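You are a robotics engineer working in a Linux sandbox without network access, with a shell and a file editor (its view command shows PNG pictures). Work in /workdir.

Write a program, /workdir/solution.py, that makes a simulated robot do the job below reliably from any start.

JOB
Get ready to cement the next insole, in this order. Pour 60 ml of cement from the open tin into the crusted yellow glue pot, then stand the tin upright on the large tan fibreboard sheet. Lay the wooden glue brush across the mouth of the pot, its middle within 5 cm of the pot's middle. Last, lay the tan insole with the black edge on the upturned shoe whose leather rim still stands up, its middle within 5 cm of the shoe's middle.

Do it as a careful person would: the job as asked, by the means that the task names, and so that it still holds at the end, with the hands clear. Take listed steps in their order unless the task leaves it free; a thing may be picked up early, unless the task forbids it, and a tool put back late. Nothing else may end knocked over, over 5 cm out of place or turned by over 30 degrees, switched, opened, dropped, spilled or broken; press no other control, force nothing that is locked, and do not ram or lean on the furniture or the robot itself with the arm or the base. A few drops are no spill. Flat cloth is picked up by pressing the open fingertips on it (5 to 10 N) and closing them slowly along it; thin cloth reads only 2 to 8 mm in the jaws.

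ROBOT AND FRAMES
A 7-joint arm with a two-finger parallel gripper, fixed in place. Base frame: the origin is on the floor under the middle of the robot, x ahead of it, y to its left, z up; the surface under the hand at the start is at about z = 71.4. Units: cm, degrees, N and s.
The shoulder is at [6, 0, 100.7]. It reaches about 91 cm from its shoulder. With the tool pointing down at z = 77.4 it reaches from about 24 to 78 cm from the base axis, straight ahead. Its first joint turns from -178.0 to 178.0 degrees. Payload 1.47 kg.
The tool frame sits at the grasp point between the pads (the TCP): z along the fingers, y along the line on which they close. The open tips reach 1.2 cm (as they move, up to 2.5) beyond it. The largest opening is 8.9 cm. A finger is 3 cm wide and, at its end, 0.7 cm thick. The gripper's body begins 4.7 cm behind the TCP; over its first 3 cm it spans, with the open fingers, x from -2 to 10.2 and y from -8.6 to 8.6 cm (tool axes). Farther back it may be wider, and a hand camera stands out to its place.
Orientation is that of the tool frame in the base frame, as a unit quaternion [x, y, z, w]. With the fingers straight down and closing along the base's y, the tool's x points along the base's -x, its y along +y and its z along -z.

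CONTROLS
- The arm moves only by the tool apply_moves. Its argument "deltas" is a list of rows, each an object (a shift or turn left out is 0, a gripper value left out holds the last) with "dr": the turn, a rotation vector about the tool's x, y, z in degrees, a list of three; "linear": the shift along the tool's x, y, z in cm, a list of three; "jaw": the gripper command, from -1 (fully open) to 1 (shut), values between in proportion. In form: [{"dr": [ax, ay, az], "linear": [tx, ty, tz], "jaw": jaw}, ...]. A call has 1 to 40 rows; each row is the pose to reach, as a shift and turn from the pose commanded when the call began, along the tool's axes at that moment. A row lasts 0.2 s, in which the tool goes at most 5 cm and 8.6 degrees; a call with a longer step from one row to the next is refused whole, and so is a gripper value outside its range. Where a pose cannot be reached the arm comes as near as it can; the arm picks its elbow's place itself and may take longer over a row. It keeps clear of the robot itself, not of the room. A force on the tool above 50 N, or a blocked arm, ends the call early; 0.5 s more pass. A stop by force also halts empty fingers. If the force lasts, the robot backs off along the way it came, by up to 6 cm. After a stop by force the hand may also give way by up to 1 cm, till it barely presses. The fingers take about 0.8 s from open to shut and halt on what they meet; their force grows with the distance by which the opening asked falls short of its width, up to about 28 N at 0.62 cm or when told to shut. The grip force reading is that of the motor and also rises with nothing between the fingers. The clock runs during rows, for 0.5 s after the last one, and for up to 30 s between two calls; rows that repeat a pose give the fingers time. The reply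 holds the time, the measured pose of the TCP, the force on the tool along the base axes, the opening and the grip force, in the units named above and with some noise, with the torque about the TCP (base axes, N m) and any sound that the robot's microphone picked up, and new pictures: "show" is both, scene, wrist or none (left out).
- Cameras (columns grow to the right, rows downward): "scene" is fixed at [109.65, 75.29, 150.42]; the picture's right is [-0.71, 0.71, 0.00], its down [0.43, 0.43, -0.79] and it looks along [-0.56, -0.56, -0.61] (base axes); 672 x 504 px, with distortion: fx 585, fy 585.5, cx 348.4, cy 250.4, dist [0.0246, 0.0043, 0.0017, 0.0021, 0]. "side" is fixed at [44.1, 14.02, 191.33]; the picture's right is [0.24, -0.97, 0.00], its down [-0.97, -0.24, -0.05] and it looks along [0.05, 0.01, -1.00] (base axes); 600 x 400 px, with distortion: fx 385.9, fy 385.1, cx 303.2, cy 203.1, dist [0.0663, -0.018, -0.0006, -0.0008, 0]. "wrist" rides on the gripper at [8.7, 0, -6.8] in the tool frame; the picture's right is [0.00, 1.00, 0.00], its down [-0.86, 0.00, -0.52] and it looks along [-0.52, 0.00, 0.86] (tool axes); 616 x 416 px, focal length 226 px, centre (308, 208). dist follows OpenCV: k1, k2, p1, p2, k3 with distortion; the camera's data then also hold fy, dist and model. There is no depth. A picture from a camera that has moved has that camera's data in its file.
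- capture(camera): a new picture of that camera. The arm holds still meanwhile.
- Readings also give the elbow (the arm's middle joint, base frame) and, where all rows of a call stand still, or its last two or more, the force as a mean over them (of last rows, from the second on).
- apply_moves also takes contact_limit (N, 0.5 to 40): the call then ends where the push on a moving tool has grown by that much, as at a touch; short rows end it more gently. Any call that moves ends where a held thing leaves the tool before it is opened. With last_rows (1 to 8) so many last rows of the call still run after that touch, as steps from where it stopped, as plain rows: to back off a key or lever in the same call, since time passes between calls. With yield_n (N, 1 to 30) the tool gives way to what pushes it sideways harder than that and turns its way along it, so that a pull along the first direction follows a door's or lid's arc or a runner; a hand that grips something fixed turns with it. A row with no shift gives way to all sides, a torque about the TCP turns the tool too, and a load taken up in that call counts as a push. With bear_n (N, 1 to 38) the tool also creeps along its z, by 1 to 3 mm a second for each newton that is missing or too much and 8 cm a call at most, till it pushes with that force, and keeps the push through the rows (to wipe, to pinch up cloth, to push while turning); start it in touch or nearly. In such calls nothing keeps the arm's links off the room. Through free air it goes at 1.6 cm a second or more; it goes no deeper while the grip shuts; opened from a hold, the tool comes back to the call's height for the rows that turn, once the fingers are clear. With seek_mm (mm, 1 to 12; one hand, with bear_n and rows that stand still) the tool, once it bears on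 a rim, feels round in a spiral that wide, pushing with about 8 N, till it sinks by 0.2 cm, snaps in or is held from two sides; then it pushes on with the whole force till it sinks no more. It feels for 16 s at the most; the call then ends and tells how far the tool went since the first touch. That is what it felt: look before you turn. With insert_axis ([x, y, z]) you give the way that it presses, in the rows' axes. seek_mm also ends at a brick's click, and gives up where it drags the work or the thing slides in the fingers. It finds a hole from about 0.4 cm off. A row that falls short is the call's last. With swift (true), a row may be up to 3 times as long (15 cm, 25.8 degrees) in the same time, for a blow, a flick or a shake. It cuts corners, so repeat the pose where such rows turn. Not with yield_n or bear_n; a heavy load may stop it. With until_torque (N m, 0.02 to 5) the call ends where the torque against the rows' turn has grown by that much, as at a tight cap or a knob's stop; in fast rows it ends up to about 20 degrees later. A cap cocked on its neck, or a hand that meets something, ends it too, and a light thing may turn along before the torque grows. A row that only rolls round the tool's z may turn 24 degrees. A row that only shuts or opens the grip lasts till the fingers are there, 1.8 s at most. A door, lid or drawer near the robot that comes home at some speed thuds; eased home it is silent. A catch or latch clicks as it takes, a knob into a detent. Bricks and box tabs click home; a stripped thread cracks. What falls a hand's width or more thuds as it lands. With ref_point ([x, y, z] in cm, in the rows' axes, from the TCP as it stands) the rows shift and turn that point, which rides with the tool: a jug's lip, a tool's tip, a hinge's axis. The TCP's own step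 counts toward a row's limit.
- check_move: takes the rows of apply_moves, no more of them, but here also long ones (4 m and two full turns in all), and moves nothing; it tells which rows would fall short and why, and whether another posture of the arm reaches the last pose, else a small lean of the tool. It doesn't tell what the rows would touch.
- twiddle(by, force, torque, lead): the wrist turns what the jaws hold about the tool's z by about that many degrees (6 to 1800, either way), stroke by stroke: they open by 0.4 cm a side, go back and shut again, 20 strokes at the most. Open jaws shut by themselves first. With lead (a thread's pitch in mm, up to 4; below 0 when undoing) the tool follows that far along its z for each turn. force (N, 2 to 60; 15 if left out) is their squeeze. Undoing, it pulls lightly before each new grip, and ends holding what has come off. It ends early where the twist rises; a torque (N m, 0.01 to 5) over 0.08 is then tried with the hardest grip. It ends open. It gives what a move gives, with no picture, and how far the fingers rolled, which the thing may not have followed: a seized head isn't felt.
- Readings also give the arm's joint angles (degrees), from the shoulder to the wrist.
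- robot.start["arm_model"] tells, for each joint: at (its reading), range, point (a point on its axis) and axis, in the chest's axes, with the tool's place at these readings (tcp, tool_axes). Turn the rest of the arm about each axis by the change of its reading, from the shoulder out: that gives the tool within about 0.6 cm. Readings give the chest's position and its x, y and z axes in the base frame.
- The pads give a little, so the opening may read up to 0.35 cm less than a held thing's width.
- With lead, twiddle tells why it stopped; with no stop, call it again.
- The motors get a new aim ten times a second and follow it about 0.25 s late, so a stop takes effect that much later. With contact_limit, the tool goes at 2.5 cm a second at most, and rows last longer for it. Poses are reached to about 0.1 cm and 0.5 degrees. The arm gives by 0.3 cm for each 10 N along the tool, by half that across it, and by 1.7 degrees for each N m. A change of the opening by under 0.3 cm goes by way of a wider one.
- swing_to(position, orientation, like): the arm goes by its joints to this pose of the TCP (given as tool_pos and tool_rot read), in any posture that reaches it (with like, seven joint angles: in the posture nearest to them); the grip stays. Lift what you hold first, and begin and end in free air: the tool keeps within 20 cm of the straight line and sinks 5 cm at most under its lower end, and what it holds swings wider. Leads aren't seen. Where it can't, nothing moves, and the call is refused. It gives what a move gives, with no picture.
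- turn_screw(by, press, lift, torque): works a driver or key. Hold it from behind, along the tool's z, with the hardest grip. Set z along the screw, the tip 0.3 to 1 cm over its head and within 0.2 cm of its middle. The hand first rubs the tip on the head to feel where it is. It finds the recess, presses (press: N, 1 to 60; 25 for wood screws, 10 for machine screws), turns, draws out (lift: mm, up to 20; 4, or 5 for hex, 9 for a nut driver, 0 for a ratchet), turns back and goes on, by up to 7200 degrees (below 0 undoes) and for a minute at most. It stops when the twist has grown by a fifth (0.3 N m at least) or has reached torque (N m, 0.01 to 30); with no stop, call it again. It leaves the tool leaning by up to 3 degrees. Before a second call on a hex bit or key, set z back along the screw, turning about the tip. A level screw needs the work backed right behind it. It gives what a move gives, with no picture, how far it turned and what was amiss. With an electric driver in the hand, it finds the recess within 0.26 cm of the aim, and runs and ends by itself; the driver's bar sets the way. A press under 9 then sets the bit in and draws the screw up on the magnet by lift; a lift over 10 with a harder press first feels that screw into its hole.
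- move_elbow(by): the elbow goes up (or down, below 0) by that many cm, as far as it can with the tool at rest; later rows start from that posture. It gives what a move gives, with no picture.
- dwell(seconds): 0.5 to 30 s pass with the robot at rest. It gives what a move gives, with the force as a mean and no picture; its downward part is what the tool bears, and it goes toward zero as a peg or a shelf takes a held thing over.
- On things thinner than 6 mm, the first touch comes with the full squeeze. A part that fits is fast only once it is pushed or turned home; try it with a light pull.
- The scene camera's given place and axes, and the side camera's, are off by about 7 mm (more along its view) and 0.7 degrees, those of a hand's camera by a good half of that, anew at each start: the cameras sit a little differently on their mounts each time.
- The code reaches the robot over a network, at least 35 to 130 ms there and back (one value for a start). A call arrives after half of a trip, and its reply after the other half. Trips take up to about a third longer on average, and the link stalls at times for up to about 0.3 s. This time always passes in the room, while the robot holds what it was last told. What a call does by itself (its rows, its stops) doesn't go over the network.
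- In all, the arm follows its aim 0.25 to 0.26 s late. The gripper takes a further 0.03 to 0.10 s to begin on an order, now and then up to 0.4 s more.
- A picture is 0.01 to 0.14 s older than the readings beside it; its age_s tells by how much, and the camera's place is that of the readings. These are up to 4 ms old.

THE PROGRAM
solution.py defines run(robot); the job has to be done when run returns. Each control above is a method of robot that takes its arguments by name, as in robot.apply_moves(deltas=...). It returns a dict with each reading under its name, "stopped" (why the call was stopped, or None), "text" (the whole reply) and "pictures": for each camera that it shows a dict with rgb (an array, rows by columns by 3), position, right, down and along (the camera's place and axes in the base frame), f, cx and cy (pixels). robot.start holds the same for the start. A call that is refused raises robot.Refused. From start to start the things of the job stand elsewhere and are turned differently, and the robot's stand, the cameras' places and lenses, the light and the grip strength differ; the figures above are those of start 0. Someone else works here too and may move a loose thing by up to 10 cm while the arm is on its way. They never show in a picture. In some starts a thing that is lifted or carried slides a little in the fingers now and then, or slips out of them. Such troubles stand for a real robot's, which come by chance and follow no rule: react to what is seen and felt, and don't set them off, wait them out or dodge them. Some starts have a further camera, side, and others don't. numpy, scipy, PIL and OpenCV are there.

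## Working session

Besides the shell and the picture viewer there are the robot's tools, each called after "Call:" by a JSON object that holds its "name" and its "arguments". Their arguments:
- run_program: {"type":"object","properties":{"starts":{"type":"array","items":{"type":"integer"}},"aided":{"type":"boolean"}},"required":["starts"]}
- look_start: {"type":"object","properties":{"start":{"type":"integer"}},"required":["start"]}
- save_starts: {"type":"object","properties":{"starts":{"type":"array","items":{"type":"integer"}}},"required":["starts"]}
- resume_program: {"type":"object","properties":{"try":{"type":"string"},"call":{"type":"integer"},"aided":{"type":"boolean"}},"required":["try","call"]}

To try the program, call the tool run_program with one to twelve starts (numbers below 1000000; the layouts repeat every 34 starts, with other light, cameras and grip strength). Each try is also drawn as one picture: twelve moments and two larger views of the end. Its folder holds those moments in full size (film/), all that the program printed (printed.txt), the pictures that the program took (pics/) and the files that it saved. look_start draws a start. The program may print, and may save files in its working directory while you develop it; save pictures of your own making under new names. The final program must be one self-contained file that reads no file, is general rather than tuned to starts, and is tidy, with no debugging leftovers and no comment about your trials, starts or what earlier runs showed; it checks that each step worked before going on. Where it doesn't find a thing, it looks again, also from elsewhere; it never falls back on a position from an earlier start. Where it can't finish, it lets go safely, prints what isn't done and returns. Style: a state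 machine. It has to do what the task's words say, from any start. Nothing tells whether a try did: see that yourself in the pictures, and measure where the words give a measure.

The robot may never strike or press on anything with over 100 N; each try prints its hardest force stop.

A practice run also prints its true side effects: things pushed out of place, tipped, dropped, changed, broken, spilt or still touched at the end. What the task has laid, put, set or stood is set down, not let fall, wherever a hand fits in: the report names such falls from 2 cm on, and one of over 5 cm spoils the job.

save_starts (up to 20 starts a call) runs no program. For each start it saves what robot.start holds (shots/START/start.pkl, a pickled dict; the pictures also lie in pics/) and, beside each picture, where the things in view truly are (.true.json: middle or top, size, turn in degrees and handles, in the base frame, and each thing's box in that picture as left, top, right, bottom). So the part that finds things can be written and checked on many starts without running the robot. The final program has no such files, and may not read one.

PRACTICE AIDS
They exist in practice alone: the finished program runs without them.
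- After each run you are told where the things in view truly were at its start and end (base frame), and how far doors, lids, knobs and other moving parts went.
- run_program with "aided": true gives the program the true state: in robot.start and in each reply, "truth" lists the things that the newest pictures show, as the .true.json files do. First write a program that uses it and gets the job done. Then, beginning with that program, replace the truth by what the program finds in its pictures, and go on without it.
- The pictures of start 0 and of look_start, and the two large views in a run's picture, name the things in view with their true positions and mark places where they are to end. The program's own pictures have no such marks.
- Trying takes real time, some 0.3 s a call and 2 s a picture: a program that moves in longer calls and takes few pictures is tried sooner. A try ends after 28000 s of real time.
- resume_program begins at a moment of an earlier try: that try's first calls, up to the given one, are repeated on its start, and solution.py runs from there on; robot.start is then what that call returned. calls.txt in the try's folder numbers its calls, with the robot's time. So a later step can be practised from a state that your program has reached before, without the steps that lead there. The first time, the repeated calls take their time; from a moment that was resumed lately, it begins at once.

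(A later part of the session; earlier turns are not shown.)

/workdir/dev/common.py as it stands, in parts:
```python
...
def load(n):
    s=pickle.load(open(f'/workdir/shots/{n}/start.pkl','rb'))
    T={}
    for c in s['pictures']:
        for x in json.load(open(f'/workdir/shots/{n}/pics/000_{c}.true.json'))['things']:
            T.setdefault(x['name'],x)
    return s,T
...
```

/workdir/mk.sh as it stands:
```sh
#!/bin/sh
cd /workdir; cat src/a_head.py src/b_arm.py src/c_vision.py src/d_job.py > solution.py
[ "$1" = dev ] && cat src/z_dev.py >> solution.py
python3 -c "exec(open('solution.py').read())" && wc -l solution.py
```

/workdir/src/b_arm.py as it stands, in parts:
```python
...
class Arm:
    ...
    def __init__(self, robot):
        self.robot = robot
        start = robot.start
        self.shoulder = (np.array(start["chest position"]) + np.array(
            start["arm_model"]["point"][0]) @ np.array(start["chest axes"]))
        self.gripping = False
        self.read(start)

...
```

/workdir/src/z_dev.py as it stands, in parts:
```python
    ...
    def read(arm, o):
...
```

```bash
cd /workdir && cat src/c_vision.py; cat src/z_dev.py
```

```text
# ---------------------------------------------------------------- pictures

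# Colours against white: log(red/green) and its spread, log(green/blue) and its
# spread, and the lowest and highest log brightness.
COLOURS = {
    "tan": (0.12, 0.04, 0.325, 0.08, -1.2, 0.3),
    "wood": (0.15, 0.05, 0.32, 0.10, -1.1, 0.4),
    "board": (0.15, 0.04, 0.36, 0.08, -0.8, 0.4),
    "bristle": (0.13, 0.05, 0.46, 0.12, -1.1, 0.4),
    "cream": (0.06, 0.035, 0.21, 0.08, -0.8, 0.5),
    "cement": (0.28, 0.10, 0.65, 0.20, -1.9, -0.5),
    "brown": (0.27, 0.10, 0.45, 0.16, -1.9, -0.4),
    "green": (-0.35, 0.17, 0.08, 0.10, -1.9, 0.0),
    "grey": (0.015, 0.04, 0.03, 0.065, -1.2, 0.6),
    "dim": (0.0, 9.0, 0.0, 9.0, -9.0, -0.7),
    "black": (0.0, 0.25, 0.0, 0.35, -9.0, -1.0),
}


def block(low, high):
    return np.array(list(itertools.product(*zip(low, high))), float)


def gripper_blocks(opening):
    """Convex pieces, in the tool frame, that cover the fingers and the palm."""
    tip, half = fingertip(opening), opening / 2
    pad = block([-1.6, half - 0.15, tip - 4.2], [1.6, half + 1.1, tip + 0.1])
    link = np.vstack([block([-1.9, half - 0.2, tip - 5.4], [1.9, half + 2.3, tip - 3.6]),
                      block([-2.0, 1.0, -7.0], [2.0, 6.2, -6.5])])
    return [pad, link, pad * [1, -1, 1], link * [1, -1, 1]]


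class View:
    """A picture of the hand camera, with the hand and what it holds blanked."""

    def __init__(self, reply, cargo=()):
        picture = reply["pictures"]["wrist"]
        self.rgb = picture["rgb"]
        self.focal, self.centre = picture["f"], np.array([picture["cx"], picture["cy"]])
        left, _, right = np.linalg.svd(np.transpose([picture[k] for k in ("right", "down", "along")]))
        self.given = np.array(picture["position"], float), left @ right
        self.origin, self.axes = self.given
        self.white, self.layers = None, {}
        self.p, self.R = np.array(reply["tool_pos"]), Rotation.from_quat(reply["tool_rot"]).as_matrix()
        self.blanked = [*gripper_blocks(reply["opening"]), *cargo]

    def correct(self, mount, white=None):
        """Apply the camera's mounting error (shift, turn) and the light's colour."""
        origin, axes = self.given
        self.origin, self.axes = origin + axes @ mount[:3], axes @ turn(mount[3:])
        self.white = white
        return self

    def rays(self, pixels):
        return np.c_[(pixels - self.centre) / self.focal, np.ones(len(pixels))] @ self.axes.T

    def free(self):
        """Mask of the pixels that show the room."""
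        mask = np.ones(self.rgb.shape[:2], np.uint8)
        mask[int(0.87 * len(mask)):] = 0
        for corners in self.blanked:
            local = (corners @ self.R.T + self.p - self.origin) @ self.axes
            pixels = self.focal * local[:, :2] / np.maximum(local[:, 2:], 1) + self.centre
            cv2.fillConvexPoly(mask, cv2.convexHull(pixels.astype(np.int32)), 0)
        return cv2.erode(mask, np.ones((5, 5), np.uint8))

    def layer(self, name):
        """How well each pixel fits a colour or feature, 0 to 1; NaN where blanked."""
        if name.startswith("not ") and name not in self.layers:
            self.layers[name] = 1 - self.layer(name[4:])
        if name not in self.layers:
            tone = np.log((cv2.GaussianBlur(self.rgb.astype(np.float32), (0, 0), 0.6) + 8) / (self.white + 8))
            red, green, blue = cv2.split(tone.astype(np.float32))
            if name in COLOURS:
                u, du, v, dv, low, high = COLOURS[name]
                # A colour comes out paler where its red or green is more than the camera can show.
                top = np.log((255 + 8) / (self.white + 8)).tolist()
                u, v = np.minimum(top[0] - green, u), np.clip(top[1] - blue, 0.7 * v, v)
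                outside = np.maximum(0, np.maximum(low - green, green - high))
                fit = np.exp(-0.5 * (((red - green - u) / du) ** 2 + ((green - blue - v) / dv) ** 2
                                     + (outside / 0.2) ** 2))
            elif name == "edge":
                slopes = [cv2.Sobel(c, -1, i, 1 - i) for c in (green, 2 * (red - blue)) for i in (0, 1)]
                fit = np.tanh(np.sqrt(sum(s ** 2 for s in slopes)))
            else:
                channel, kind = (blue, cv2.MORPH_TOPHAT) if name == "white line" else (red, cv2.MORPH_BLACKHAT)
                fit = np.tanh(2 * cv2.morphologyEx(channel, kind, np.ones((7, 7), np.uint8)))
            fit = cv2.GaussianBlur(fit, (0, 0), 0.8)
            self.layers[name] = np.where(self.free(), fit, np.nan).astype(np.float32)
        return self.layers[name]

    def pixels(self, points):
        """Columns and rows of an array of points (any x any x 3, float32)."""
        x, y, z = cv2.split(cv2.transform(points, np.c_[self.axes.T, -self.origin @ self.axes]))
        scale = self.focal / np.maximum(z, 1e-3)
        return x * scale + float(self.centre[0]), y * scale + float(self.centre[1])


def white_of(views):
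    """The colour that white has in this light: that of the brightest in blue, with
    its tint taken from pixels that are not overexposed."""
    pixels = np.vstack([cv2.blur(view.rgb, (3, 3))[view.free() > 0][::7] for view in views]).astype(float)
    sound = pixels[pixels.max(axis=1) < 250]
    low, high = np.percentile(sound[:, 2], [98, 99.8])
    tint = np.median(sound[(sound[:, 2] >= low) & (sound[:, 2] <= high)], axis=0)
    return tint / tint[2] * np.percentile(pixels[:, 2], 95.5)


def calibrate(views):
    """The camera's mounting error and the bench's height, from spots that are
    seen in two pictures."""
    sift = cv2.SIFT_create(1500, contrastThreshold=0.02)
    spots = [sift.detectAndCompute(cv2.cvtColor(v.rgb, cv2.COLOR_RGB2GRAY), v.free()) for v in views]
    pairs = []
    for (a, (keys_a, marks_a)), (b, (keys_b, marks_b)) in itertools.combinations(zip(views, spots), 2):
        if min(len(keys_a), len(keys_b)) < 2 or np.linalg.norm(a.origin - b.origin) < 3:
            continue
        pixels = np.array([keys_a[m.queryIdx].pt + keys_b[m.trainIdx].pt
                           for m, rival in cv2.BFMatcher().knnMatch(marks_a, marks_b, k=2)
                           if m.distance < 0.7 * rival.distance]) - 0.25
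        if len(pixels) > 5:
            pairs.append((a, b, pixels))
    if sum(len(pixels) for *_, pixels in pairs) < 150:
        raise Trouble("too few spots of the bench are seen twice")

    def meet(mount):
        """By how many pixels each two rays miss, and the heights where they meet."""
        misses, heights = [], []
        for a, b, pixels in pairs:
            one, two = a.correct(mount).rays(pixels[:, :2]), b.correct(mount).rays(pixels[:, 2:])
            normal, base = np.cross(one, two), b.origin - a.origin
            square = (normal ** 2).sum(axis=1) + 1e-9
            first, second = ((np.cross(base, ray) * normal).sum(axis=1) / square for ray in (two, one))
            misses.append(a.focal * (normal @ base) / np.sqrt(square) / np.hypot(first, second))
            heights.append(a.origin[2] + first * one[:, 2])
        return np.concatenate(misses), np.concatenate(heights)

    mount = np.zeros(6)
    for scale in (2, 0.7, 0.3):
        mount = least_squares(lambda x: meet(x)[0], mount, loss="cauchy", f_scale=scale).x
    misses, heights = meet(mount)
    heights = np.sort(heights[(np.abs(misses) < 0.5) & (heights > 40)])
    crowd = np.searchsorted(heights, heights + 0.3) - np.searchsorted(heights, heights - 0.3)
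    return mount, np.median(heights[np.abs(heights - heights[crowd.argmax()]) < 0.4])


# ------------------------------------------------------------------ things

def border(corners, offsets=(0,), z=0.0, step=0.7):
    """Points round an anticlockwise polygon, pushed outward by each offset."""
    loop = np.array([*corners, corners[0]], float)
    run = np.r_[0, np.cumsum(np.linalg.norm(np.diff(loop, axis=0), axis=1))]
    marks = np.linspace(0, run[-1], int(run[-1] / step), endpoint=False)
    points = np.transpose([np.interp(marks, run, column) for column in loop.T] + [np.full(len(marks), z)])
    outward = np.cross(unit(np.roll(points, -1, axis=0) - np.roll(points, 1, axis=0)), UP)
    return np.vstack([points + offset * outward for offset in offsets])


def oblong(x0, x1, half):
    return [(x0, -half), (x1, -half), (x1, half), (x0, half)]


def arcs(span, *rings):
    """Points on rings (radius, z), up to `span` degrees to both sides of +x."""
    return np.array([at_height(radius * heading(angle), z)
                     for radius, z in rings for angle in np.linspace(-span, span, 3 + span // 5)])


def strands(*offsets):
    return np.array([[0, y, z] for y in offsets for z in range(6, 46)], float)


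class Kind:
    """What a thing looks like, in a frame of its own that lies in its top.

    parts:   (layer, points) that a picture should show
    heights: where that frame may be above the bench
    leeway:  how far its height, roll and pitch may differ from that and from level
    least:   the likeness from which on it counts as seen
    hull:    points that enclose it, for things that are carried
    round_:  it has no front, so its +x is taken to face the camera
    """

    def __init__(self, name, parts, heights, leeway, least, hull=None, round_=False):
        shuffle = np.random.default_rng(0).permutation
        self.name, self.parts = name, [(layer, shuffle(points)) for layer, points in parts]
        self.heights, self.least, self.hull, self.round = heights, least, hull, round_
        self.spread = np.array([0.7, 0.7, *leeway, 0 if round_ else 5])


INSOLE_OUTLINE = [
    (-13.1, 0), (-12.6, -1.4), (-11.4, -2.2), (-9, -2.45), (-4, -2.0), (-1.6, -1.85), (0, -2.0), (3.1, -3.15),
    (4.6, -3.45), (7.1, -3.5), (9, -3.15), (11, -2.3), (13.05, -1.0), (13.05, 0.8), (11, 2.0), (9, 2.8),
    (7.1, 3.3), (4.6, 3.5), (2, 3.35), (-2, 2.7), (-6, 2.5), (-10, 2.5), (-11.3, 2.35), (-12.5, 1.6)]
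SHOE_RIM = [
    (-13.6, -1.5), (-11.2, -2.75), (-5.6, -2.65), (-1, -3.15), (2, -3.9), (8.4, -3.95), (13.8, -1.4),
    (13.8, 1.8), (8.4, 4.1), (4, 3.5), (1.5, 2.6), (-2, 2.0), (-5.5, 2.2), (-11, 2.85), (-13.6, 1.6)]
SHEET_OUTLINE = [
    (-10.2, -8), (-1.1, -7.4), (4.4, -6.3), (10.3, -4.2), (8.3, -1.7), (7.2, 1.3), (7.1, 6.8), (5.3, 8.3),
    (0.7, 5.7), (-5.7, 3.8), (-10.8, 1.5)]
HANDLE_OUTLINE = [
    (-8.6, -0.5), (-4, -0.75), (1.8, -0.5), (3.9, -1.15), (3.9, 1.15), (1.8, 0.5), (-4, 0.75), (-8.6, 0.5)]

TIN = Kind("tin", [
    ("white line", arcs(180, (2.93, 0))),
    ("edge", arcs(180, (2.93, 0))),
    ("green", np.vstack([arcs(70, (3.12, -1.65)), arcs(40, (4.5, -3.1), (4.5, -3.7))])),
    ("grey", arcs(100, (3.5, -2.0), (4.1, -2.35))),
    ("dim", arcs(100, (1.0, 0), (2.3, 0)))],
    heights=[11.0], leeway=(0.3, 1, 1), least=0.41, round_=True,
    hull=arcs(180, (3.1, 0), (4.6, -2.5), (4.6, -5), (4.6, -8), (4.6, -11)))
POT = Kind("pot", [
    ("cream", border(oblong(-4.6, 4.5, 2.4), (0.3, 0.7, 1.2))),
    ("cement", border(oblong(-4.6, 4.5, 2.4), (-0.3, -0.8, -1.6)))],
    heights=[6.3], leeway=(0.1, 0, 0), least=0.45)
POST = Kind("post", [
    ("brown", strands(-0.6, 0, 0.6)),
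    ("edge", strands(-1.4, 1.4)),
    ("not brown", strands(-2.4, 2.4))],
    heights=[0.0], leeway=(0, 4, 4), least=0.5, round_=True)
SHEET = Kind("sheet", [
    ("board", border(SHEET_OUTLINE, (-0.4, -1.5, -3.5), step=1.2)),
    ("not board", border(SHEET_OUTLINE, (0.4, 1.5), step=1.2))],
    heights=[0.2], leeway=(0, 0, 0), least=0.62)
BRUSH = Kind("brush", [
    ("wood", border(HANDLE_OUTLINE, (-0.15, -0.4))),
    ("not wood", border(HANDLE_OUTLINE, (0.2, 0.5))),
    ("grey", border(oblong(4.1, 5.9, 1.3), (-0.2, -0.5), step=0.4)),
    ("bristle", border(oblong(5.9, 8.6, 1.3), (-0.2, -0.6), step=0.5))],
    heights=[0.65], leeway=(0.3, 0, 1), least=0.55, hull=border(oblong(-8.8, 8.8, 1.3)))
INSOLE = Kind("insole", [
    ("tan", border(INSOLE_OUTLINE, (-0.2, -0.6, -1.5))),
    ("not tan", border(INSOLE_OUTLINE, (0.12, 0.6))),
    ("black line", border(INSOLE_OUTLINE, (0.12,), z=-0.05))],
    heights=[1.0, 3.5], leeway=(1.0, 3, 5), least=0.46, hull=border(INSOLE_OUTLINE, (0.4,)))
SHOE = Kind("shoe", [
    ("cream", border(SHOE_RIM, (-1.0, -1.8), z=-1.3)),
    ("white line", border(SHOE_RIM, step=0.5)),
    ("black", border(SHOE_RIM, (0.1,), z=-1.2)),
    ("not cream", border(SHOE_RIM, (0.7,)))],
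    heights=[12.4], leeway=(0.3, 0, 0), least=0.43)


def placed(points, places, axes):
    """A thing's points at each of many poses: points x poses x 3."""
    matrix = np.concatenate([axes, places[:, :, None]], axis=2).reshape(-1, 4).astype(np.float32)
    return (np.c_[points, np.ones(len(points))].astype(np.float32) @ matrix.T).reshape(len(points), -1, 3)


def facing(view, places, axes):
    """The axes of round things, turned so that their +x is toward the camera."""
    side = unit(np.cross(axes[:, :, 2], view.origin - places))
    return np.stack([np.cross(side, axes[:, :, 2]), side, axes[:, :, 2]], axis=2)


def likeness(kind, views, places, axes, detail=None):
    """How well the pictures show the thing at each pose, from 0 to 1, judged by
    `detail` points of each part. A point that no picture shows counts as 0.2."""
    fit = 1.0
    turned = [facing(view, places, axes) for view in views] if kind.round else None
    for layer, points in kind.parts:
        points, total, count = points[:detail], 0.0, 0
        world = placed(points, places, axes)
        for number, view in enumerate(views):
            if kind.round:
                world = placed(points, places, turned[number])
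            values = cv2.remap(view.layer(layer), *view.pixels(world), cv2.INTER_LINEAR, borderValue=np.nan)
            total, count = total + np.fmax(values, 0), count + np.isfinite(values).astype(np.float32)
        fit = fit * ((total + 0.002) / (count + 0.01)).mean(axis=0)
    return fit ** (1 / len(kind.parts))


def refine(kind, views, p, R, spread, rounds=14):
    """Improve a pose by drawing ever closer guesses round the best ones."""
    random = np.random.default_rng(0)
    mean, scatter = np.zeros(6), np.eye(6)
    for _ in range(rounds):
        guesses = np.vstack([mean, random.multivariate_normal(mean, scatter, 200)])
        places, axes = p + (guesses * spread)[:, :3] @ R.T, R @ turn((guesses * spread)[:, 3:])
        fits = likeness(kind, views, places, axes)
        best = np.argsort(0.002 * (guesses ** 2).sum(axis=1) - fits)[:25]
        steps = guesses[best] - mean
        mean, scatter = guesses[best].mean(axis=0), 0.3 * scatter + 0.7 * steps.T @ steps / len(best)
    first = best[0]
    return Thing(p=places[first], R=axes[first], yaw=azimuth(axes[first, :, 0]), fit=fits[first])


def search(kind, views, places):
    """The best match of a thing at any of the places, turned any way."""
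    yaws = np.arange(0, 1 if kind.round else 360, 10)
    axes = turn(yaws[:, None] * UP)
    spots, turns = np.indices((len(places), len(yaws))).reshape(2, -1)
    for detail, keep in ((4, 40000), (12, 2000), (None, 2000)):
        fits = [likeness(kind, views, places[spots[i:i + 8000]], axes[turns[i:i + 8000]], detail)
                for i in range(0, len(spots), 8000)]
        best = np.argsort(-np.concatenate(fits))[:keep]
        spots, turns = spots[best], turns[best]
    found = []
    while len(spots) and len(found) < 6:
        p, yaw = places[spots[0]], yaws[turns[0]]
        found.append(refine(kind, views, p, axes[turns[0]], kind.spread, rounds=6))
        others = apart(places[spots].T, p) + np.abs(wrap(yaws[turns] - yaw)) / 10 > 3
        spots, turns = spots[others], turns[others]
    best = max(found, key=lambda thing: thing.fit)
    reverse = refine(kind, views, best.p, best.R @ turn(180 * UP), kind.spread, rounds=6)
    best = max(best, reverse, key=lambda thing: thing.fit)
    return refine(kind, views, best.p, best.R, kind.spread / 2)


def grid(centre, reach, heights):
    """Places 1 cm apart, up to `reach` from a centre, at each of the heights."""
    offsets = np.mgrid[-reach:reach + 1, -reach:reach + 1].reshape(2, -1).T
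    level = centre[:2] + offsets[np.hypot(*offsets.T) <= reach]
    return np.vstack([np.c_[level, np.full(len(level), z)] for z in heights])


# ---- development wrapper
PLANS = {
 204: 'quick slip:TIN:3 shallow:1 shallow:4 until:take_brush',
 238: 'quick until:take_brush', 247: 'quick until:take_brush', 260: 'quick until:take_brush', 267: 'quick until:take_brush',
 205: 'from:take_brush slip:BRUSH:3 slip:INSOLE:3',
 216: 'from:take_brush slip:BRUSH:6 slip:INSOLE:6',
 213: 'quick off:TIN:-6:7:0 off:POT:-5:-7:20 off:SHEET:6:-6:-20 off:BRUSH:6:-7:25 off:INSOLE:-7:-6:-20 off:SHOE:-5:8:15',
 217: 'quick off:TIN:7:-6:0 off:POT:-3:8:-20 off:SHEET:-6:6:20 off:BRUSH:-3:9:-25 off:INSOLE:7:6:20 off:SHOE:4:-8:-15',
 305: 'from:take_brush slip:BRUSH:3 until:take_insole', 306: 'from:take_brush slip:BRUSH:6 until:take_insole', 307: 'from:take_brush slip:BRUSH:10 until:take_insole', 315: 'from:take_brush slip:BRUSH:8 until:take_insole',
 349: 'from:take_brush slip:BRUSH:8 until:take_insole', 383: 'from:take_brush slip:BRUSH:7 until:take_insole', 319: 'from:take_brush slip:BRUSH:8 slip:BRUSH:9 until:take_insole',
 237: 'from:take_brush slip:BRUSH:2 slip:INSOLE:2 slip:INSOLE:4',
}
def run(robot):
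    import sys, pickle, traceback, time
    sys.stdout = open('log.txt', 'w'); G = globals(); T = {}; LOG = []; J = []
    NAMES = {'tin': ('cement tin', 5.5), 'pot': ('yellow glue pot', 3.0), 'sheet': ('tan fibreboard sheet', 0.1), 'brush': ('glue brush', 0.3), 'insole': ('leather-backed tan insole', 0.35), 'shoe': ('cemented black shoe', 6.0)}
    def where():
        return '/'.join(f.name for f in traceback.extract_stack()[:-2] if hasattr(Job, f.name) and f.name not in ('run', 'go', '__init__'))
    read0 = Arm.read
    def read(arm, o):
        job = J[0] if J else None; held = NAMES[job.held.kind.name][0] if job and job.held else None
        for t in o.get('truth') or []:
            if 'size' not in t or t['name'] not in [n for n, _ in NAMES.values()]: continue
            old = T.get(t['name'])
            if old and t['name'] != held and t['name'] != T.get('last held') and np.linalg.norm(np.subtract(old['centre'], t['centre'])) > 1.0: print('MOVED', where(), t['name'], old['centre'], t['centre'], old['yaw'], t['yaw'])
            T[t['name']] = t
        if held or o.get('pictures'): T['last held'] = held
        if held and held in T and arm.gripping:
            z = (Rotation.from_quat(o['tool_rot']).as_matrix().T @ (np.array(T[held]['centre']) - o['tool_pos']))[2] - 5.5 * ('tin' in held)
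            if abs(z - T.get('z', 99)) > 0.3: print('   HOLD %.1f' % z, held, where(), T[held]['tilt']); T['z'] = z
        else: T.pop('z', 0)
        if o.get('stopped'): print('   STOP', where(), o['stopped'][:70], np.round(o['wrist_force'], 1))
        q = np.round(o['joint angles']).astype(int).tolist()
        if 'wrist' in (o.get('pictures') or {}):
            p = o['pictures']['wrist']; d = {k: v for k, v in p.items() if k != 'rgb'}; d['png'] = cv2.imencode('.png', p['rgb'])[1]
            LOG.append(dict(label=where(), cam='wrist', pic=d, truth=o.get('truth'), p=np.array(o['tool_pos']), R=Rotation.from_quat(o['tool_rot']).as_matrix(), opening=o['opening'], cargo=job.cargo() if job else []))
            print('%4.0f #%d %s' % (o['time'], len(LOG) - 1, where()), q, o['opening'])
        elif max(abs(q[0]), abs(q[4]), abs(q[6])) > 160 or abs(q[2]) > 75 or q[5] < -90: print('%4.0f   JOINTS' % o['time'], where(), q)
        return read0(arm, o)
    Arm.read = read
    def err(kind, t):
        if kind.name not in NAMES or NAMES[kind.name][0] not in T: return 'fit %.2f' % t.fit
        n, dz = NAMES[kind.name]; q = T[n]; d = t.p - np.array(q['centre']) - dz * t.R[:, 2]
        return 'fit %.2f err %s yaw %.0f' % (t.fit, np.round(d, 1).tolist(), 0 if kind.round else wrap(t.yaw - q['yaw'], 180 if kind is POT else 360))
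    search0, refine0 = search, refine; depth = [0]
    def search1(kind, views, places):
        depth[0] += 1; t0 = time.process_time(); t = search0(kind, views, places); depth[0] -= 1
        len(places) > 10 and print('      search', kind.name, err(kind, t), 'LOW' if t.fit < kind.least + 0.03 and 'unmoved' not in where() else '', '%.0fs' % (time.process_time() - t0)); return t
    def refine1(kind, *a, **k):
        t = refine0(kind, *a, **k)
        if not depth[0]: print('      refine', kind.name, err(kind, t))
        return t
    G['search'], G['refine'] = search1, refine1
    weigh0 = Arm.weigh
    def weigh(arm, s):
        w = weigh0(arm, s); job = J[0]
        if s > 20: print('      weigh %.3f tilt %.1f ml %.1f grip %.1f' % (w, job.tilt, ((job.full_weight or w) - w) / NEWTON_PER_ML, arm.reply['gripper_force']))
        return w
    Arm.weigh = weigh
    wait0 = Arm.wait
    def wait(arm, s):
        o = wait0(arm, s)
        if 2 != s < 30: print('      spell %.1f s lean %.2f j6 %.0f' % (s, np.degrees(np.arccos(-arm.R[2, 2])), o['joint angles'][5]))
        if s == 30: print('        f30', o['mean force'][2])
        return o
    Arm.wait = wait
    down0 = Worker.set_down
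    def down(job, p, R, *a, **k):
        print('      set_down lean %.0f gap %.1f' % (np.degrees(np.arccos(min(1, -R[2, 2]))), job.gap(p, R)), 'hold', np.round(job.held.p, 1).tolist()); return down0(job, p, R, *a, **k)
    Worker.set_down = down
    import os; number = int(os.getcwd().rsplit('start', 1)[-1].split('/')[0]) if 'start' in os.getcwd() else 0
    plan = PLANS.get(number, ''); print('PLAN', number, plan)
    if 'quick' in plan:
        fake = iter([2.6, 2.6 - 0.33, 2.6 - 0.46, 2.6 - 0.53])
        Arm.weigh = lambda arm, s: next(fake)
    survey0 = Job.survey
    def survey(job):
        state = survey0(job)
        for word in plan.split():
            if word.startswith('off:'):
                _, name, dx, dy, da = word.split(':'); t = job.things[G[name]]
                t.p = t.p + [float(dx), float(dy), 0]; t.R = turn(float(da) * UP) @ t.R; t.yaw += float(da)
            if word.startswith('from:'): state = word[5:]
        return state
    Job.survey = survey
    for word in plan.split():
        if word.startswith('until:'): setattr(Job, word[6:], lambda job: 'done')
    follow0 = Arm.follow; slips = [w.split(':')[1:] for w in plan.split() if w.startswith('slip:')]
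    def follow(arm, poses, *a, **k):
        job = J[0]
        for s in slips:
            if job.held and arm.gripping and job.held.kind is G[s[0]]:
                slips.remove(s); h = float(s[1]); z = [arm.p[2]] + [q[0][2] for q in poses]; pts = np.array([arm.p] + [q[0] for q in poses]); follow0(arm, [(arm.p + UP, arm.R), (np.array([np.interp(z[0] + h, z, c) for c in pts.T]), arm.R)], speed=6)
                w = arm.opening + 1.2
                arm.robot.apply_moves(deltas=[{'jaw': 1 - 2 * w / FULL_OPENING, 'linear': [0, 0, -0.4 * i]} for i in range(1, 5)])
                arm.read(arm.robot.apply_moves(deltas=[{'jaw': 1}] * 3))
        return follow0(arm, poses, *a, **k)
    Arm.follow = follow
    depth0 = Job.neck_depth; calls = [0]
    def neck_depth(job):
        d = depth0(job); calls[0] += 1; print('      depth %.2f' % d)
        return 0.5 if 'shallow:%d' % calls[0] in plan.split() else d
    Job.neck_depth = neck_depth
    try:
        J.append(Job(robot)); J[0].run()
    except Exception: print('CRASH', traceback.format_exc())
    finally:
        for n, _ in NAMES.values():
            if n in T: print('END', n, T[n]['centre'], T[n]['yaw'], T[n]['tilt'])
        pickle.dump(LOG, open('log.pkl', 'wb')); sys.stdout.flush(); sys.stdout = sys.__stdout__
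```

```bash
cd /workdir && cat dev/brief.sh; ls runs | tail -30; cat runs/025_start315/calls.txt | tail -40; cat runs/025_start315/printed.txt
```

```text
#!/bin/sh
# usage: brief.sh RUN
for d in /workdir/runs/$1_start*; do echo "== $(basename $d)"; grep -E "PLAN [0-9]+ .|HOLD|LOW|MOVED|JOINTS|CRASH|Error|^[a-z_]+: |Not done|Done" $d/log.txt | cut -c1-150; grep weigh $d/log.txt | awk '{printf "%s@%s ", $6, $4} END {print ""}'; done
022_start134
022_start141
023_start204
023_start238
023_start247
023_start260
023_start267
024_start138
024_start139
024_start140
024_start141
024_start142
024_start143
024_start146
024_start151
024_start168
024_start170
024_start179
025_start139
025_start141
025_start146
025_start168
025_start305
025_start306
025_start307
025_start315
026_start315
026_start319
026_start349
026_start383
59 215.0 s apply_moves
60 218.2 s apply_moves
61 223.6 s apply_moves
62 225.9 s apply_moves
63 228.2 s apply_moves
64 232.3 s apply_moves
65 235.4 s apply_moves
66 241.0 s apply_moves
67 243.2 s apply_moves
68 245.5 s apply_moves
69 249.7 s apply_moves
70 252.9 s apply_moves
71 258.3 s apply_moves
72 260.5 s apply_moves
73 262.8 s apply_moves
74 266.7 s apply_moves
75 269.7 s apply_moves
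76 275.0 s apply_moves
77 277.2 s apply_moves
78 279.5 s apply_moves
79 283.3 s apply_moves
80 286.4 s apply_moves
81 291.8 s apply_moves
82 294.1 s apply_moves
83 296.3 s apply_moves
84 300.3 s apply_moves
85 303.3 s apply_moves
86 308.4 s apply_moves
87 310.6 s apply_moves
88 312.9 s apply_moves
89 316.8 s apply_moves
90 319.9 s apply_moves
91 324.9 s apply_moves
92 327.1 s apply_moves
93 329.4 s apply_moves
94 333.1 s apply_moves
95 336.1 s apply_moves
96 341.4 s apply_moves
97 343.6 s apply_moves
98 345.8 s apply_moves
```

```bash
cd /workdir && cat runs/025_start315/log.txt | head -70; sed -n 1,45p runs/025_start315/calls.txt
```

```text
PLAN 315 from:take_brush slip:BRUSH:8 until:take_insole
   0 #0  [26, -2, 1, 108, 0, 74, -153] 8.88
  10 #1 survey/survey [75, -48, 20, 158, 33, 25, -24] 8.88
  12 #2 survey/survey [64, -43, 6, 149, 7, 44, -56] 8.88
  16 #3 survey/survey [48, -41, 18, 155, 29, 22, -1] 8.88
  19 #4 survey/survey [31, -42, 10, 160, 18, 12, -13] 8.88
  22 #5 survey/survey [4, -46, 18, 146, 20, 55, 38] 8.88
  26 #6 survey/survey [13, -44, 1, 155, 1, 29, -21] 8.88
  29 #7 survey/survey [-9, -41, 0, 151, 0, 35, 0] 8.88
      search tin fit 0.56 err [0.1, 0.0, -0.0] yaw 0  2s
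      search pot fit 0.67 err [-0.1, 0.1, 0.2] yaw 1  2s
      search sheet fit 0.84 err [0.0, -0.1, 0.0] yaw -1  2s
      search brush fit 0.80 err [-0.1, 0.1, -0.2] yaw 0  3s
      search insole fit 0.60 err [0.2, -0.2, -0.3] yaw -1  6s
      search shoe fit 0.54 err [0.0, -0.1, 0.1] yaw -1  5s
      search post fit 0.71  1s
  62 #8 take_brush/take/approach/travel [40, -13, 3, 145, 1, 48, -93] 8.88
      search brush fit 0.88 err [-0.0, 0.1, -0.1] yaw -0  0s
  65 #9 take_brush/take [40, 2, 3, 150, 0, 28, -91] 3.68
      search brush fit 0.70 err [0.0, 0.1, 0.0] yaw 0  0s
   STOP take_brush/take stopped in row 9: the force on the tool changed by as much as was aske [0.  0.  0.7]
   HOLD 2.3 glue brush take_brush/take 0
   HOLD 11.1 glue brush take_brush/take 90
take_brush: it slipped out of the fingers
  83 #10 take_brush/take/approach/travel [38, -11, 4, 118, 1, 73, -93] 8.86
      search brush fit 0.57 err [0.9, -0.2, -1.2] yaw 4 LOW 0s
  87 #11 take_brush/take/approach/find/travel [30, -31, 0, 138, 0, 73, -80] 8.86
  89 #12 take_brush/take/approach/find/travel [36, -31, 4, 138, 2, 73, -82] 8.86
  91 #13 take_brush/take/approach/find/travel [42, -32, 9, 138, 5, 73, -85] 8.86
      search brush fit 0.60 err [0.6, 0.1, -0.6] yaw 4  1s
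  96 #14 take_brush/take/approach/travel [39, -1, 3, 132, 0, 49, -103] 8.86
      search brush fit 0.61 err [1.1, -0.4, -0.8] yaw 3  0s
  99 #15 take_brush/take [38, 12, 3, 137, -1, 31, -103] 3.59
      search brush fit 0.48 err [5.9, 5.8, -1.0] yaw -95 LOW 0s
 104 #16 take_brush/take/find/travel [31, -30, -2, 138, -1, 73, -79] 3.59
 106 #17 take_brush/take/find/travel [37, -31, 3, 138, 1, 73, -81] 3.59
 109 #18 take_brush/take/find/travel [44, -31, 8, 138, 4, 73, -84] 3.59
      search brush fit 0.60 err [0.5, 0.1, -0.3] yaw 4  1s
 113 #19 take_brush/take/approach/travel [40, -2, 1, 133, 0, 49, -103] 8.84
      search brush fit 0.61 err [1.0, -0.3, -0.7] yaw 3  0s
 116 #20 take_brush/take [39, 11, 2, 137, 0, 32, -104] 3.67
      search brush fit 0.48 err [-1.5, 9.5, -0.1] yaw -88 LOW 0s
 121 #21 take_brush/take/find/travel [31, -31, -2, 139, -1, 72, -79] 3.67
 124 #22 take_brush/take/find/travel [37, -31, 3, 138, 2, 73, -81] 3.67
 126 #23 take_brush/take/find/travel [43, -31, 8, 138, 4, 73, -84] 3.67
      search brush fit 0.60 err [0.5, 0.1, -0.5] yaw 4  1s
 130 #24 take_brush/take/approach/travel [40, -2, 2, 133, 0, 49, -103] 8.85
      search brush fit 0.61 err [1.1, -0.3, -0.7] yaw 3  0s
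 133 #25 take_brush/take [39, 12, 2, 137, -1, 32, -103] 3.68
      search brush fit 0.48 err [-1.2, 9.3, -0.7] yaw -91 LOW 0s
 138 #26 take_brush/take/find/travel [31, -32, -2, 139, -1, 72, -79] 3.68
 140 #27 take_brush/take/find/travel [37, -31, 3, 138, 2, 73, -82] 3.68
 143 #28 take_brush/take/find/travel [43, -31, 8, 138, 4, 73, -84] 3.68
      search brush fit 0.60 err [0.6, 0.1, -0.5] yaw 4  1s
take_brush: the brush does not stay in one place
 147 #29 take_brush/take/approach/travel [40, -2, 1, 132, 0, 49, -104] 8.9
      search brush fit 0.60 err [1.1, -0.3, -0.8] yaw 4  0s
 150 #30 take_brush/take [40, 12, 2, 137, -1, 32, -103] 3.61
      search brush fit 0.48 err [3.2, 5.7, -0.5] yaw -83 LOW 0s
 155 #31 take_brush/take/find/travel [31, -31, -2, 138, -1, 72, -79] 3.61
 158 #32 take_brush/take/find/travel [38, -31, 2, 139, 2, 72, -82] 3.61
 160 #33 take_brush/take/find/travel [44, -32, 8, 139, 4, 73, -84] 3.61
      search brush fit 0.60 err [0.7, 0.1, -0.8] yaw 4  1s
 164 #34 take_brush/take/approach/travel [40, -1, 1, 132, 0, 49, -104] 8.84
      search brush fit 0.61 err [1.3, -0.4, -1.0] yaw 4  0s
 167 #35 take_brush/take [39, 12, 1, 136, -1, 32, -103] 3.6
      search brush fit 0.48 err [4.2, 4.9, -0.8] yaw -95 LOW 0s
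 173 #36 take_brush/take/find/travel [31, -31, -2, 139, -1, 73, -79] 3.6
 175 #37 take_brush/take/find/travel [38, -31, 3, 138, 1, 73, -82] 3.6
 177 #38 take_brush/take/find/travel [44, -31, 8, 138, 4, 73, -84] 3.6
1 1.8 s apply_moves
2 5.6 s swing_to
3 9.6 s apply_moves
4 12.4 s apply_moves
5 16.3 s apply_moves
6 18.9 s apply_moves
7 22.5 s apply_moves
8 26.1 s apply_moves
9 29.0 s apply_moves
10 62.2 s apply_moves
11 65.3 s apply_moves
12 67.2 s apply_moves
13 69.6 s apply_moves
14 70.8 s apply_moves
15 73.0 s apply_moves
16 75.8 s apply_moves
17 77.2 s apply_moves
18 78.8 s apply_moves
19 81.0 s apply_moves
20 83.4 s apply_moves
21 86.9 s apply_moves
22 89.2 s apply_moves
23 91.4 s apply_moves
24 95.5 s apply_moves
25 98.7 s apply_moves
26 104.2 s apply_moves
27 106.5 s apply_moves
28 108.8 s apply_moves
29 112.9 s apply_moves
30 116.0 s apply_moves
31 121.4 s apply_moves
32 123.6 s apply_moves
33 125.8 s apply_moves
34 129.8 s apply_moves
35 132.9 s apply_moves
36 138.2 s apply_moves
37 140.4 s apply_moves
38 142.7 s apply_moves
39 146.7 s apply_moves
40 149.9 s apply_moves
41 155.3 s apply_moves
42 157.6 s apply_moves
43 159.8 s apply_moves
44 164.1 s apply_moves
45 167.2 s apply_moves
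```

```bash
cd /workdir && python3 - <<'E'
s=open('src/z_dev.py').read()
s=s.replace("    if 'quick' in plan:\n","""    if robot.start['time'] > 1:
        plan = 'from:take_brush until:take_insole'; print('RESUMED', list(robot.start))
        robot.start['pictures'] = dict(robot.start.get('pictures') or {}, scene=robot.capture(camera='scene')['pictures']['scene'])
        if 'arm_model' not in robot.start: robot.start['arm_model'] = {'point': [[6, 0, 0]]}
        robot.apply_moves(deltas=[{'jaw': -1}] * 4)
    if 'quick' in plan:
""")
open('src/z_dev.py','w').write(s)
import pickle
d=pickle.load(open('shots/9/start.pkl','rb')); print(d['arm_model']['point'][0])
E
./mk.sh dev
```

```text
[6.0, 0.0, 0.0]
1189 solution.py
```

Call:
{"name": "resume_program", "arguments": {"try": "025_start315", "call": 20, "aided": true}}

```text
start 315: the program ran to its end; ended at 304 s after 63 calls; force stops 0; side effects: none; picture: runs/027_start315/film.png
truly, at the start (base frame, cm): cement tin middle [54.3, 9.1, 77.5], turned 10.0 degrees; yellow glue pot middle [13.5, 53.5, 75.3], turned -75.0 degrees; tan fibreboard sheet middle [2.7, 67.3, 72.1], turned -45.0 degrees; glue brush middle [32.9, 24.9, 72.4], turned -45.0 degrees; leather-backed tan insole middle [40.0, 40.1, 75.3], turned -30.0 degrees; cemented black shoe middle [68.5, 44.6, 78.4], turned 135.0 degrees; fibreboard chip middle [45.7, 22.3, 72.1], turned -45.0 degrees; lasting pincers middle [57.7, 26.8, 72.7], turned 127.0 degrees; fibreboard sliver middle [43.7, 29.4, 72.1], turned -45.0 degrees; lasting pincers handle middle [57.8, 28.6, 72.6], turned to 3.9 degrees (shut 0.0, open 32.0); short fibreboard strip middle [47.6, 32.5, 72.1], turned -45.0 degrees; cemented shoe right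 side margin middle [62.2, 45.4, 83.8], turned to 72.0 degrees (shut 0.0, open 72.0); cemented shoe right waist margin middle [68.2, 41.6, 83.6], turned to 72.0 degrees (shut 0.0, open 72.0); cemented shoe right quarter margin middle [72.5, 36.6, 83.6], turned to 72.0 degrees (shut 0.0, open 72.0); packet of tacks middle [40.1, 36.0, 72.3], turned -17.0 degrees; plain tan insole middle [40.5, 41.4, 74.3], turned -57.0 degrees
truly, at the end (base frame, cm): cement tin middle [54.3, 9.1, 77.5], turned 10.0 degrees; yellow glue pot middle [13.5, 53.5, 75.3], turned -75.0 degrees; tan fibreboard sheet middle [2.7, 67.3, 72.1], turned -45.0 degrees; glue brush middle [12.8, 53.9, 79.0], turned -3.0 degrees; leather-backed tan insole middle [40.0, 40.1, 75.3], turned -30.0 degrees; cemented black shoe middle [68.5, 44.6, 78.4], turned 135.0 degrees; red wire end middle [15.8, 45.7, 72.1], turned -45.0 degrees; blue lighter middle [21.4, 44.8, 72.5], turned -25.0 degrees; lighter button middle [24.2, 42.8, 72.6], slid to -0.0 (shut 0.0, open 0.4); clear plastic bag middle [22.3, 53.8, 73.2]; bent red copper wire middle [28.9, 42.4, 72.3], turned -44.0 degrees; curved fibreboard strip middle [31.7, 32.3, 72.2], turned -45.0 degrees; black 28 cm right-foot rubber sole middle [39.1, 46.5, 74.6], turned 9.0 degrees; taupe leather offcut middle [25.0, 64.1, 72.2], turned -45.0 degrees; black 28 cm right-foot rubber sole middle [38.2, 48.9, 73.0], turned 11.0 degrees; wide fibreboard strip middle [37.8, 40.3, 72.1], turned -45.0 degrees
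truly, parts that move: lasting pincers handle turns from 0 (shut) to 32 (open) degrees: 3.9 at the start, 3.9 to 3.9 on the way, 3.9 at the end; cemented shoe right side margin turns from 0 (shut) to 72 (open) degrees: 72 at the start, 72 to 72 on the way, 72 at the end; cemented shoe right waist margin turns from 0 (shut) to 72 (open) degrees: 72 at the start, 72 to 72 on the way, 72 at the end; cemented shoe right quarter margin turns from 0 (shut) to 72 (open) degrees: 72 at the start, 72 to 72 on the way, 72 at the end; left stove knob turns from 0 (shut) to 150 (open) degrees: 0 at the start, 0 to 0 on the way, 0 at the end; tack pulling nippers handle turns from 0 (shut) to 32 (open) degrees: 4 at the start, 4 to 4 on the way, 4 at the end; lighter button slides from 0 (shut) to 4 (open) mm: -0 at the start, -0 to -0 on the way, -0 at the end
```

```bash
cd /workdir && cat runs/027_start315/log.txt | cut -c1-140 | sed -n 1,100p
```

```text
PLAN 315 from:take_brush slip:BRUSH:8 until:take_insole
RESUMED ['stopped', 'text', 'time', 'tool_pos', 'tool_rot', 'wrist_force', 'mean force', 'ft_torque', 'opening', 'gripper_force', 'joint ang
  83 #0  [38, -12, 4, 118, 1, 73, -93] 8.88
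  92 #1 survey/survey [80, -47, 15, 158, 25, 24, -18] 8.88
  95 #2 survey/survey [71, -42, 0, 149, 0, 44, -50] 8.88
  99 #3 survey/survey [53, -41, 12, 156, 20, 20, 5] 8.88
 102 #4 survey/survey [35, -41, 4, 161, 9, 11, -7] 8.88
 105 #5 survey/survey [10, -45, 14, 146, 15, 54, 43] 8.88
 109 #6 survey/survey [17, -44, -4, 156, -5, 28, -16] 8.88
 112 #7 survey/survey [-4, -41, -4, 150, -6, 35, 4] 8.88
      search tin fit 0.56 err [0.1, 0.1, 0.0] yaw 0  2s
      search pot fit 0.67 err [-0.1, 0.1, 0.2] yaw 0  2s
      search sheet fit 0.83 err [0.0, -0.1, 0.0] yaw -1  2s
      search brush fit 0.55 err [0.1, 0.4, -0.4] yaw 5 LOW 3s
      search insole fit 0.59 err [0.2, -0.3, -0.2] yaw -0  5s
      search shoe fit 0.53 err [-0.0, -0.1, 0.2] yaw -0  4s
      search post fit 0.69  1s
 142 #8 take_brush/take/approach/travel [43, 0, -1, 131, 0, 49, -105] 8.88
      search brush fit 0.62 err [1.0, -1.0, -1.1] yaw -3  0s
 147 #9 take_brush/take/approach/find/travel [35, -31, -6, 138, -3, 73, -77] 8.88
 149 #10 take_brush/take/approach/find/travel [41, -31, -1, 138, -1, 73, -79] 8.88
 151 #11 take_brush/take/approach/find/travel [47, -31, 4, 138, 2, 72, -82] 8.88
      search brush fit 0.61 err [0.5, -0.4, -0.7] yaw -2  1s
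 155 #12 take_brush/take/approach/travel [44, 0, -3, 132, 0, 49, -101] 8.88
      search brush fit 0.61 err [0.9, -1.0, -1.0] yaw -3  0s
 158 #13 take_brush/take [42, 13, -2, 136, 1, 32, -100] 3.69
      search brush fit 0.51 err [5.5, 6.0, -1.0] yaw -93 LOW 0s
 163 #14 take_brush/take/find/travel [35, -32, -6, 139, -3, 72, -77] 3.69
 166 #15 take_brush/take/find/travel [41, -31, -1, 138, 0, 73, -79] 3.69
 168 #16 take_brush/take/find/travel [47, -31, 4, 138, 2, 73, -82] 3.69
      search brush fit 0.61 err [0.5, 0.1, -0.3] yaw 5  1s
 172 #17 take_brush/take/approach/travel [45, 0, -3, 131, 0, 49, -106] 8.88
      search brush fit 0.61 err [0.9, -1.0, -0.9] yaw -3  0s
 177 #18 take_brush/take/approach/find/travel [36, -31, -6, 138, -3, 73, -78] 8.88
 179 #19 take_brush/take/approach/find/travel [42, -31, -1, 138, -1, 73, -79] 8.88
 181 #20 take_brush/take/approach/find/travel [48, -31, 4, 139, 2, 73, -82] 8.88
      search brush fit 0.60 err [0.6, 0.1, -0.6] yaw 5  1s
 185 #21 take_brush/take/approach/travel [45, 1, -4, 130, 0, 49, -106] 8.88
      search brush fit 0.61 err [0.9, -1.0, -0.9] yaw -3  0s
 190 #22 take_brush/take/approach/find/travel [36, -31, -7, 138, -4, 73, -77] 8.88
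 192 #23 take_brush/take/approach/find/travel [42, -31, -1, 138, -1, 72, -79] 8.88
 194 #24 take_brush/take/approach/find/travel [48, -31, 3, 138, 2, 73, -82] 8.88
      search brush fit 0.62 err [0.4, -0.5, -0.5] yaw -1  1s
 198 #25 take_brush/take/approach/travel [44, 0, -3, 131, 0, 49, -100] 8.88
      search brush fit 0.60 err [0.7, -0.8, -0.7] yaw -3  0s
 202 #26 take_brush/take [43, 12, -3, 136, 1, 32, -100] 3.64
      search brush fit 0.51 err [4.3, 7.0, -0.7] yaw -77 LOW 0s
 207 #27 take_brush/take/find/travel [36, -32, -6, 139, -3, 73, -76] 3.64
 209 #28 take_brush/take/find/travel [42, -31, -1, 139, -1, 72, -79] 3.64
 211 #29 take_brush/take/find/travel [48, -31, 4, 138, 2, 73, -82] 3.64
      search brush fit 0.60 err [0.6, 0.1, -0.5] yaw 5  1s
 215 #30 take_brush/take/approach/travel [45, 0, -4, 130, 0, 49, -107] 8.9
      search brush fit 0.61 err [0.8, -0.9, -0.9] yaw -3  0s
 220 #31 take_brush/take/approach/find/travel [36, -31, -6, 138, -3, 72, -76] 8.9
 222 #32 take_brush/take/approach/find/travel [42, -31, -2, 139, -1, 73, -79] 8.9
 224 #33 take_brush/take/approach/find/travel [48, -31, 3, 138, 2, 73, -82] 8.9
      search brush fit 0.61 err [0.6, 0.1, -0.5] yaw 5  1s
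 228 #34 take_brush/take/approach/travel [46, 0, -4, 131, 0, 49, -106] 8.9
      search brush fit 0.61 err [0.9, -0.9, -0.8] yaw -3  0s
 233 #35 take_brush/take/approach/find/travel [37, -32, -7, 139, -4, 73, -76] 8.9
 235 #36 take_brush/take/approach/find/travel [43, -31, -2, 138, -1, 73, -79] 8.9
 237 #37 take_brush/take/approach/find/travel [49, -31, 3, 138, 1, 73, -81] 8.9
      search brush fit 0.60 err [0.6, 0.1, -0.6] yaw 5  1s
 241 #38 take_brush/take/approach/travel [46, 0, -5, 131, 0, 49, -106] 8.9
      search brush fit 0.61 err [0.9, -1.0, -1.0] yaw -3  0s
 246 #39 take_brush/take/approach/find/travel [36, -31, -7, 138, -4, 73, -77] 8.9
 248 #40 take_brush/take/approach/find/travel [42, -31, -2, 138, -1, 73, -79] 8.9
 250 #41 take_brush/take/approach/find/travel [49, -31, 3, 139, 1, 72, -82] 8.9
      search brush fit 0.61 err [0.5, 0.1, -0.3] yaw 5  1s
take_brush: the brush does not stay in one place
MOVED stroke_brush glue brush [38.4, 29.1, 73.1] [39.4, 30.5, 72.5] -37.0 -33.0
 265 #42 take_brush/take/approach/travel [47, 0, -5, 130, 0, 50, -106] 8.84
      search brush fit 0.85 err [0.1, -0.0, -0.2] yaw -1  0s
 268 #43 take_brush/take [50, 15, -7, 132, 3, 33, -106] 3.65
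      search brush fit 0.69 err [-0.0, 0.1, 0.1] yaw -1  0s
   STOP take_brush/take stopped in row 9: the force on the tool changed by as much as was aske [-0.3 -0.1 -0.3]
   HOLD 2.0 glue brush take_brush/take 179
 280 #44 take_brush/take [47, 15, -5, 118, 2, 48, -106] 2.24
      refine brush fit 0.56 err [0.4, -0.3, -0.3] yaw 0
 285 #45 lay_brush/approach/travel [65, -5, 18, 124, 2, 61, -89] 2.24
      search pot fit 0.74 err [0.1, 0.1, 0.0] yaw -1  0s
      refine brush fit 0.61 err [0.3, -0.1, -0.2] yaw -0
 290 #46 lay_brush/travel [66, 7, 19, 135, -5, 18, -88] 2.24
      refine brush fit 0.54 err [0.2, 0.0, -0.2] yaw -1
      refine pot fit 0.32 err [0.0, 0.2, 0.0] yaw -1
      search pot fit 0.33 err [0.1, 0.5, 0.1] yaw -7  0s
      set_down lean 20 gap 3.0 hold [-0.1, -0.1, 1.9]
   STOP lay_brush/set_down stopped in row 10: the force on the tool changed by as much as was ask [-1.1 -0.1 -0.6]
 304 #47 lay_brush/travel [61, -26, 26, 151, 19, 30, -20] 3.64
      search brush fit 0.82 err [0.0, 0.0, -0.2] yaw 0  0s
Done; about 0 ml were poured.
END cement tin [54.3, 9.1, 77.5] 10.0 0
END yellow glue pot [13.5, 53.5, 75.3] -75.0 0
END tan fibreboard sheet [2.7, 67.3, 72.1] -45.0 0
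END glue brush [12.8, 53.9, 79.0] -3.0 180
END leather-backed tan insole [40.0, 40.1, 75.3] -30.0 6
END cemented black shoe [68.5, 44.6, 78.4] 135.0 1
```

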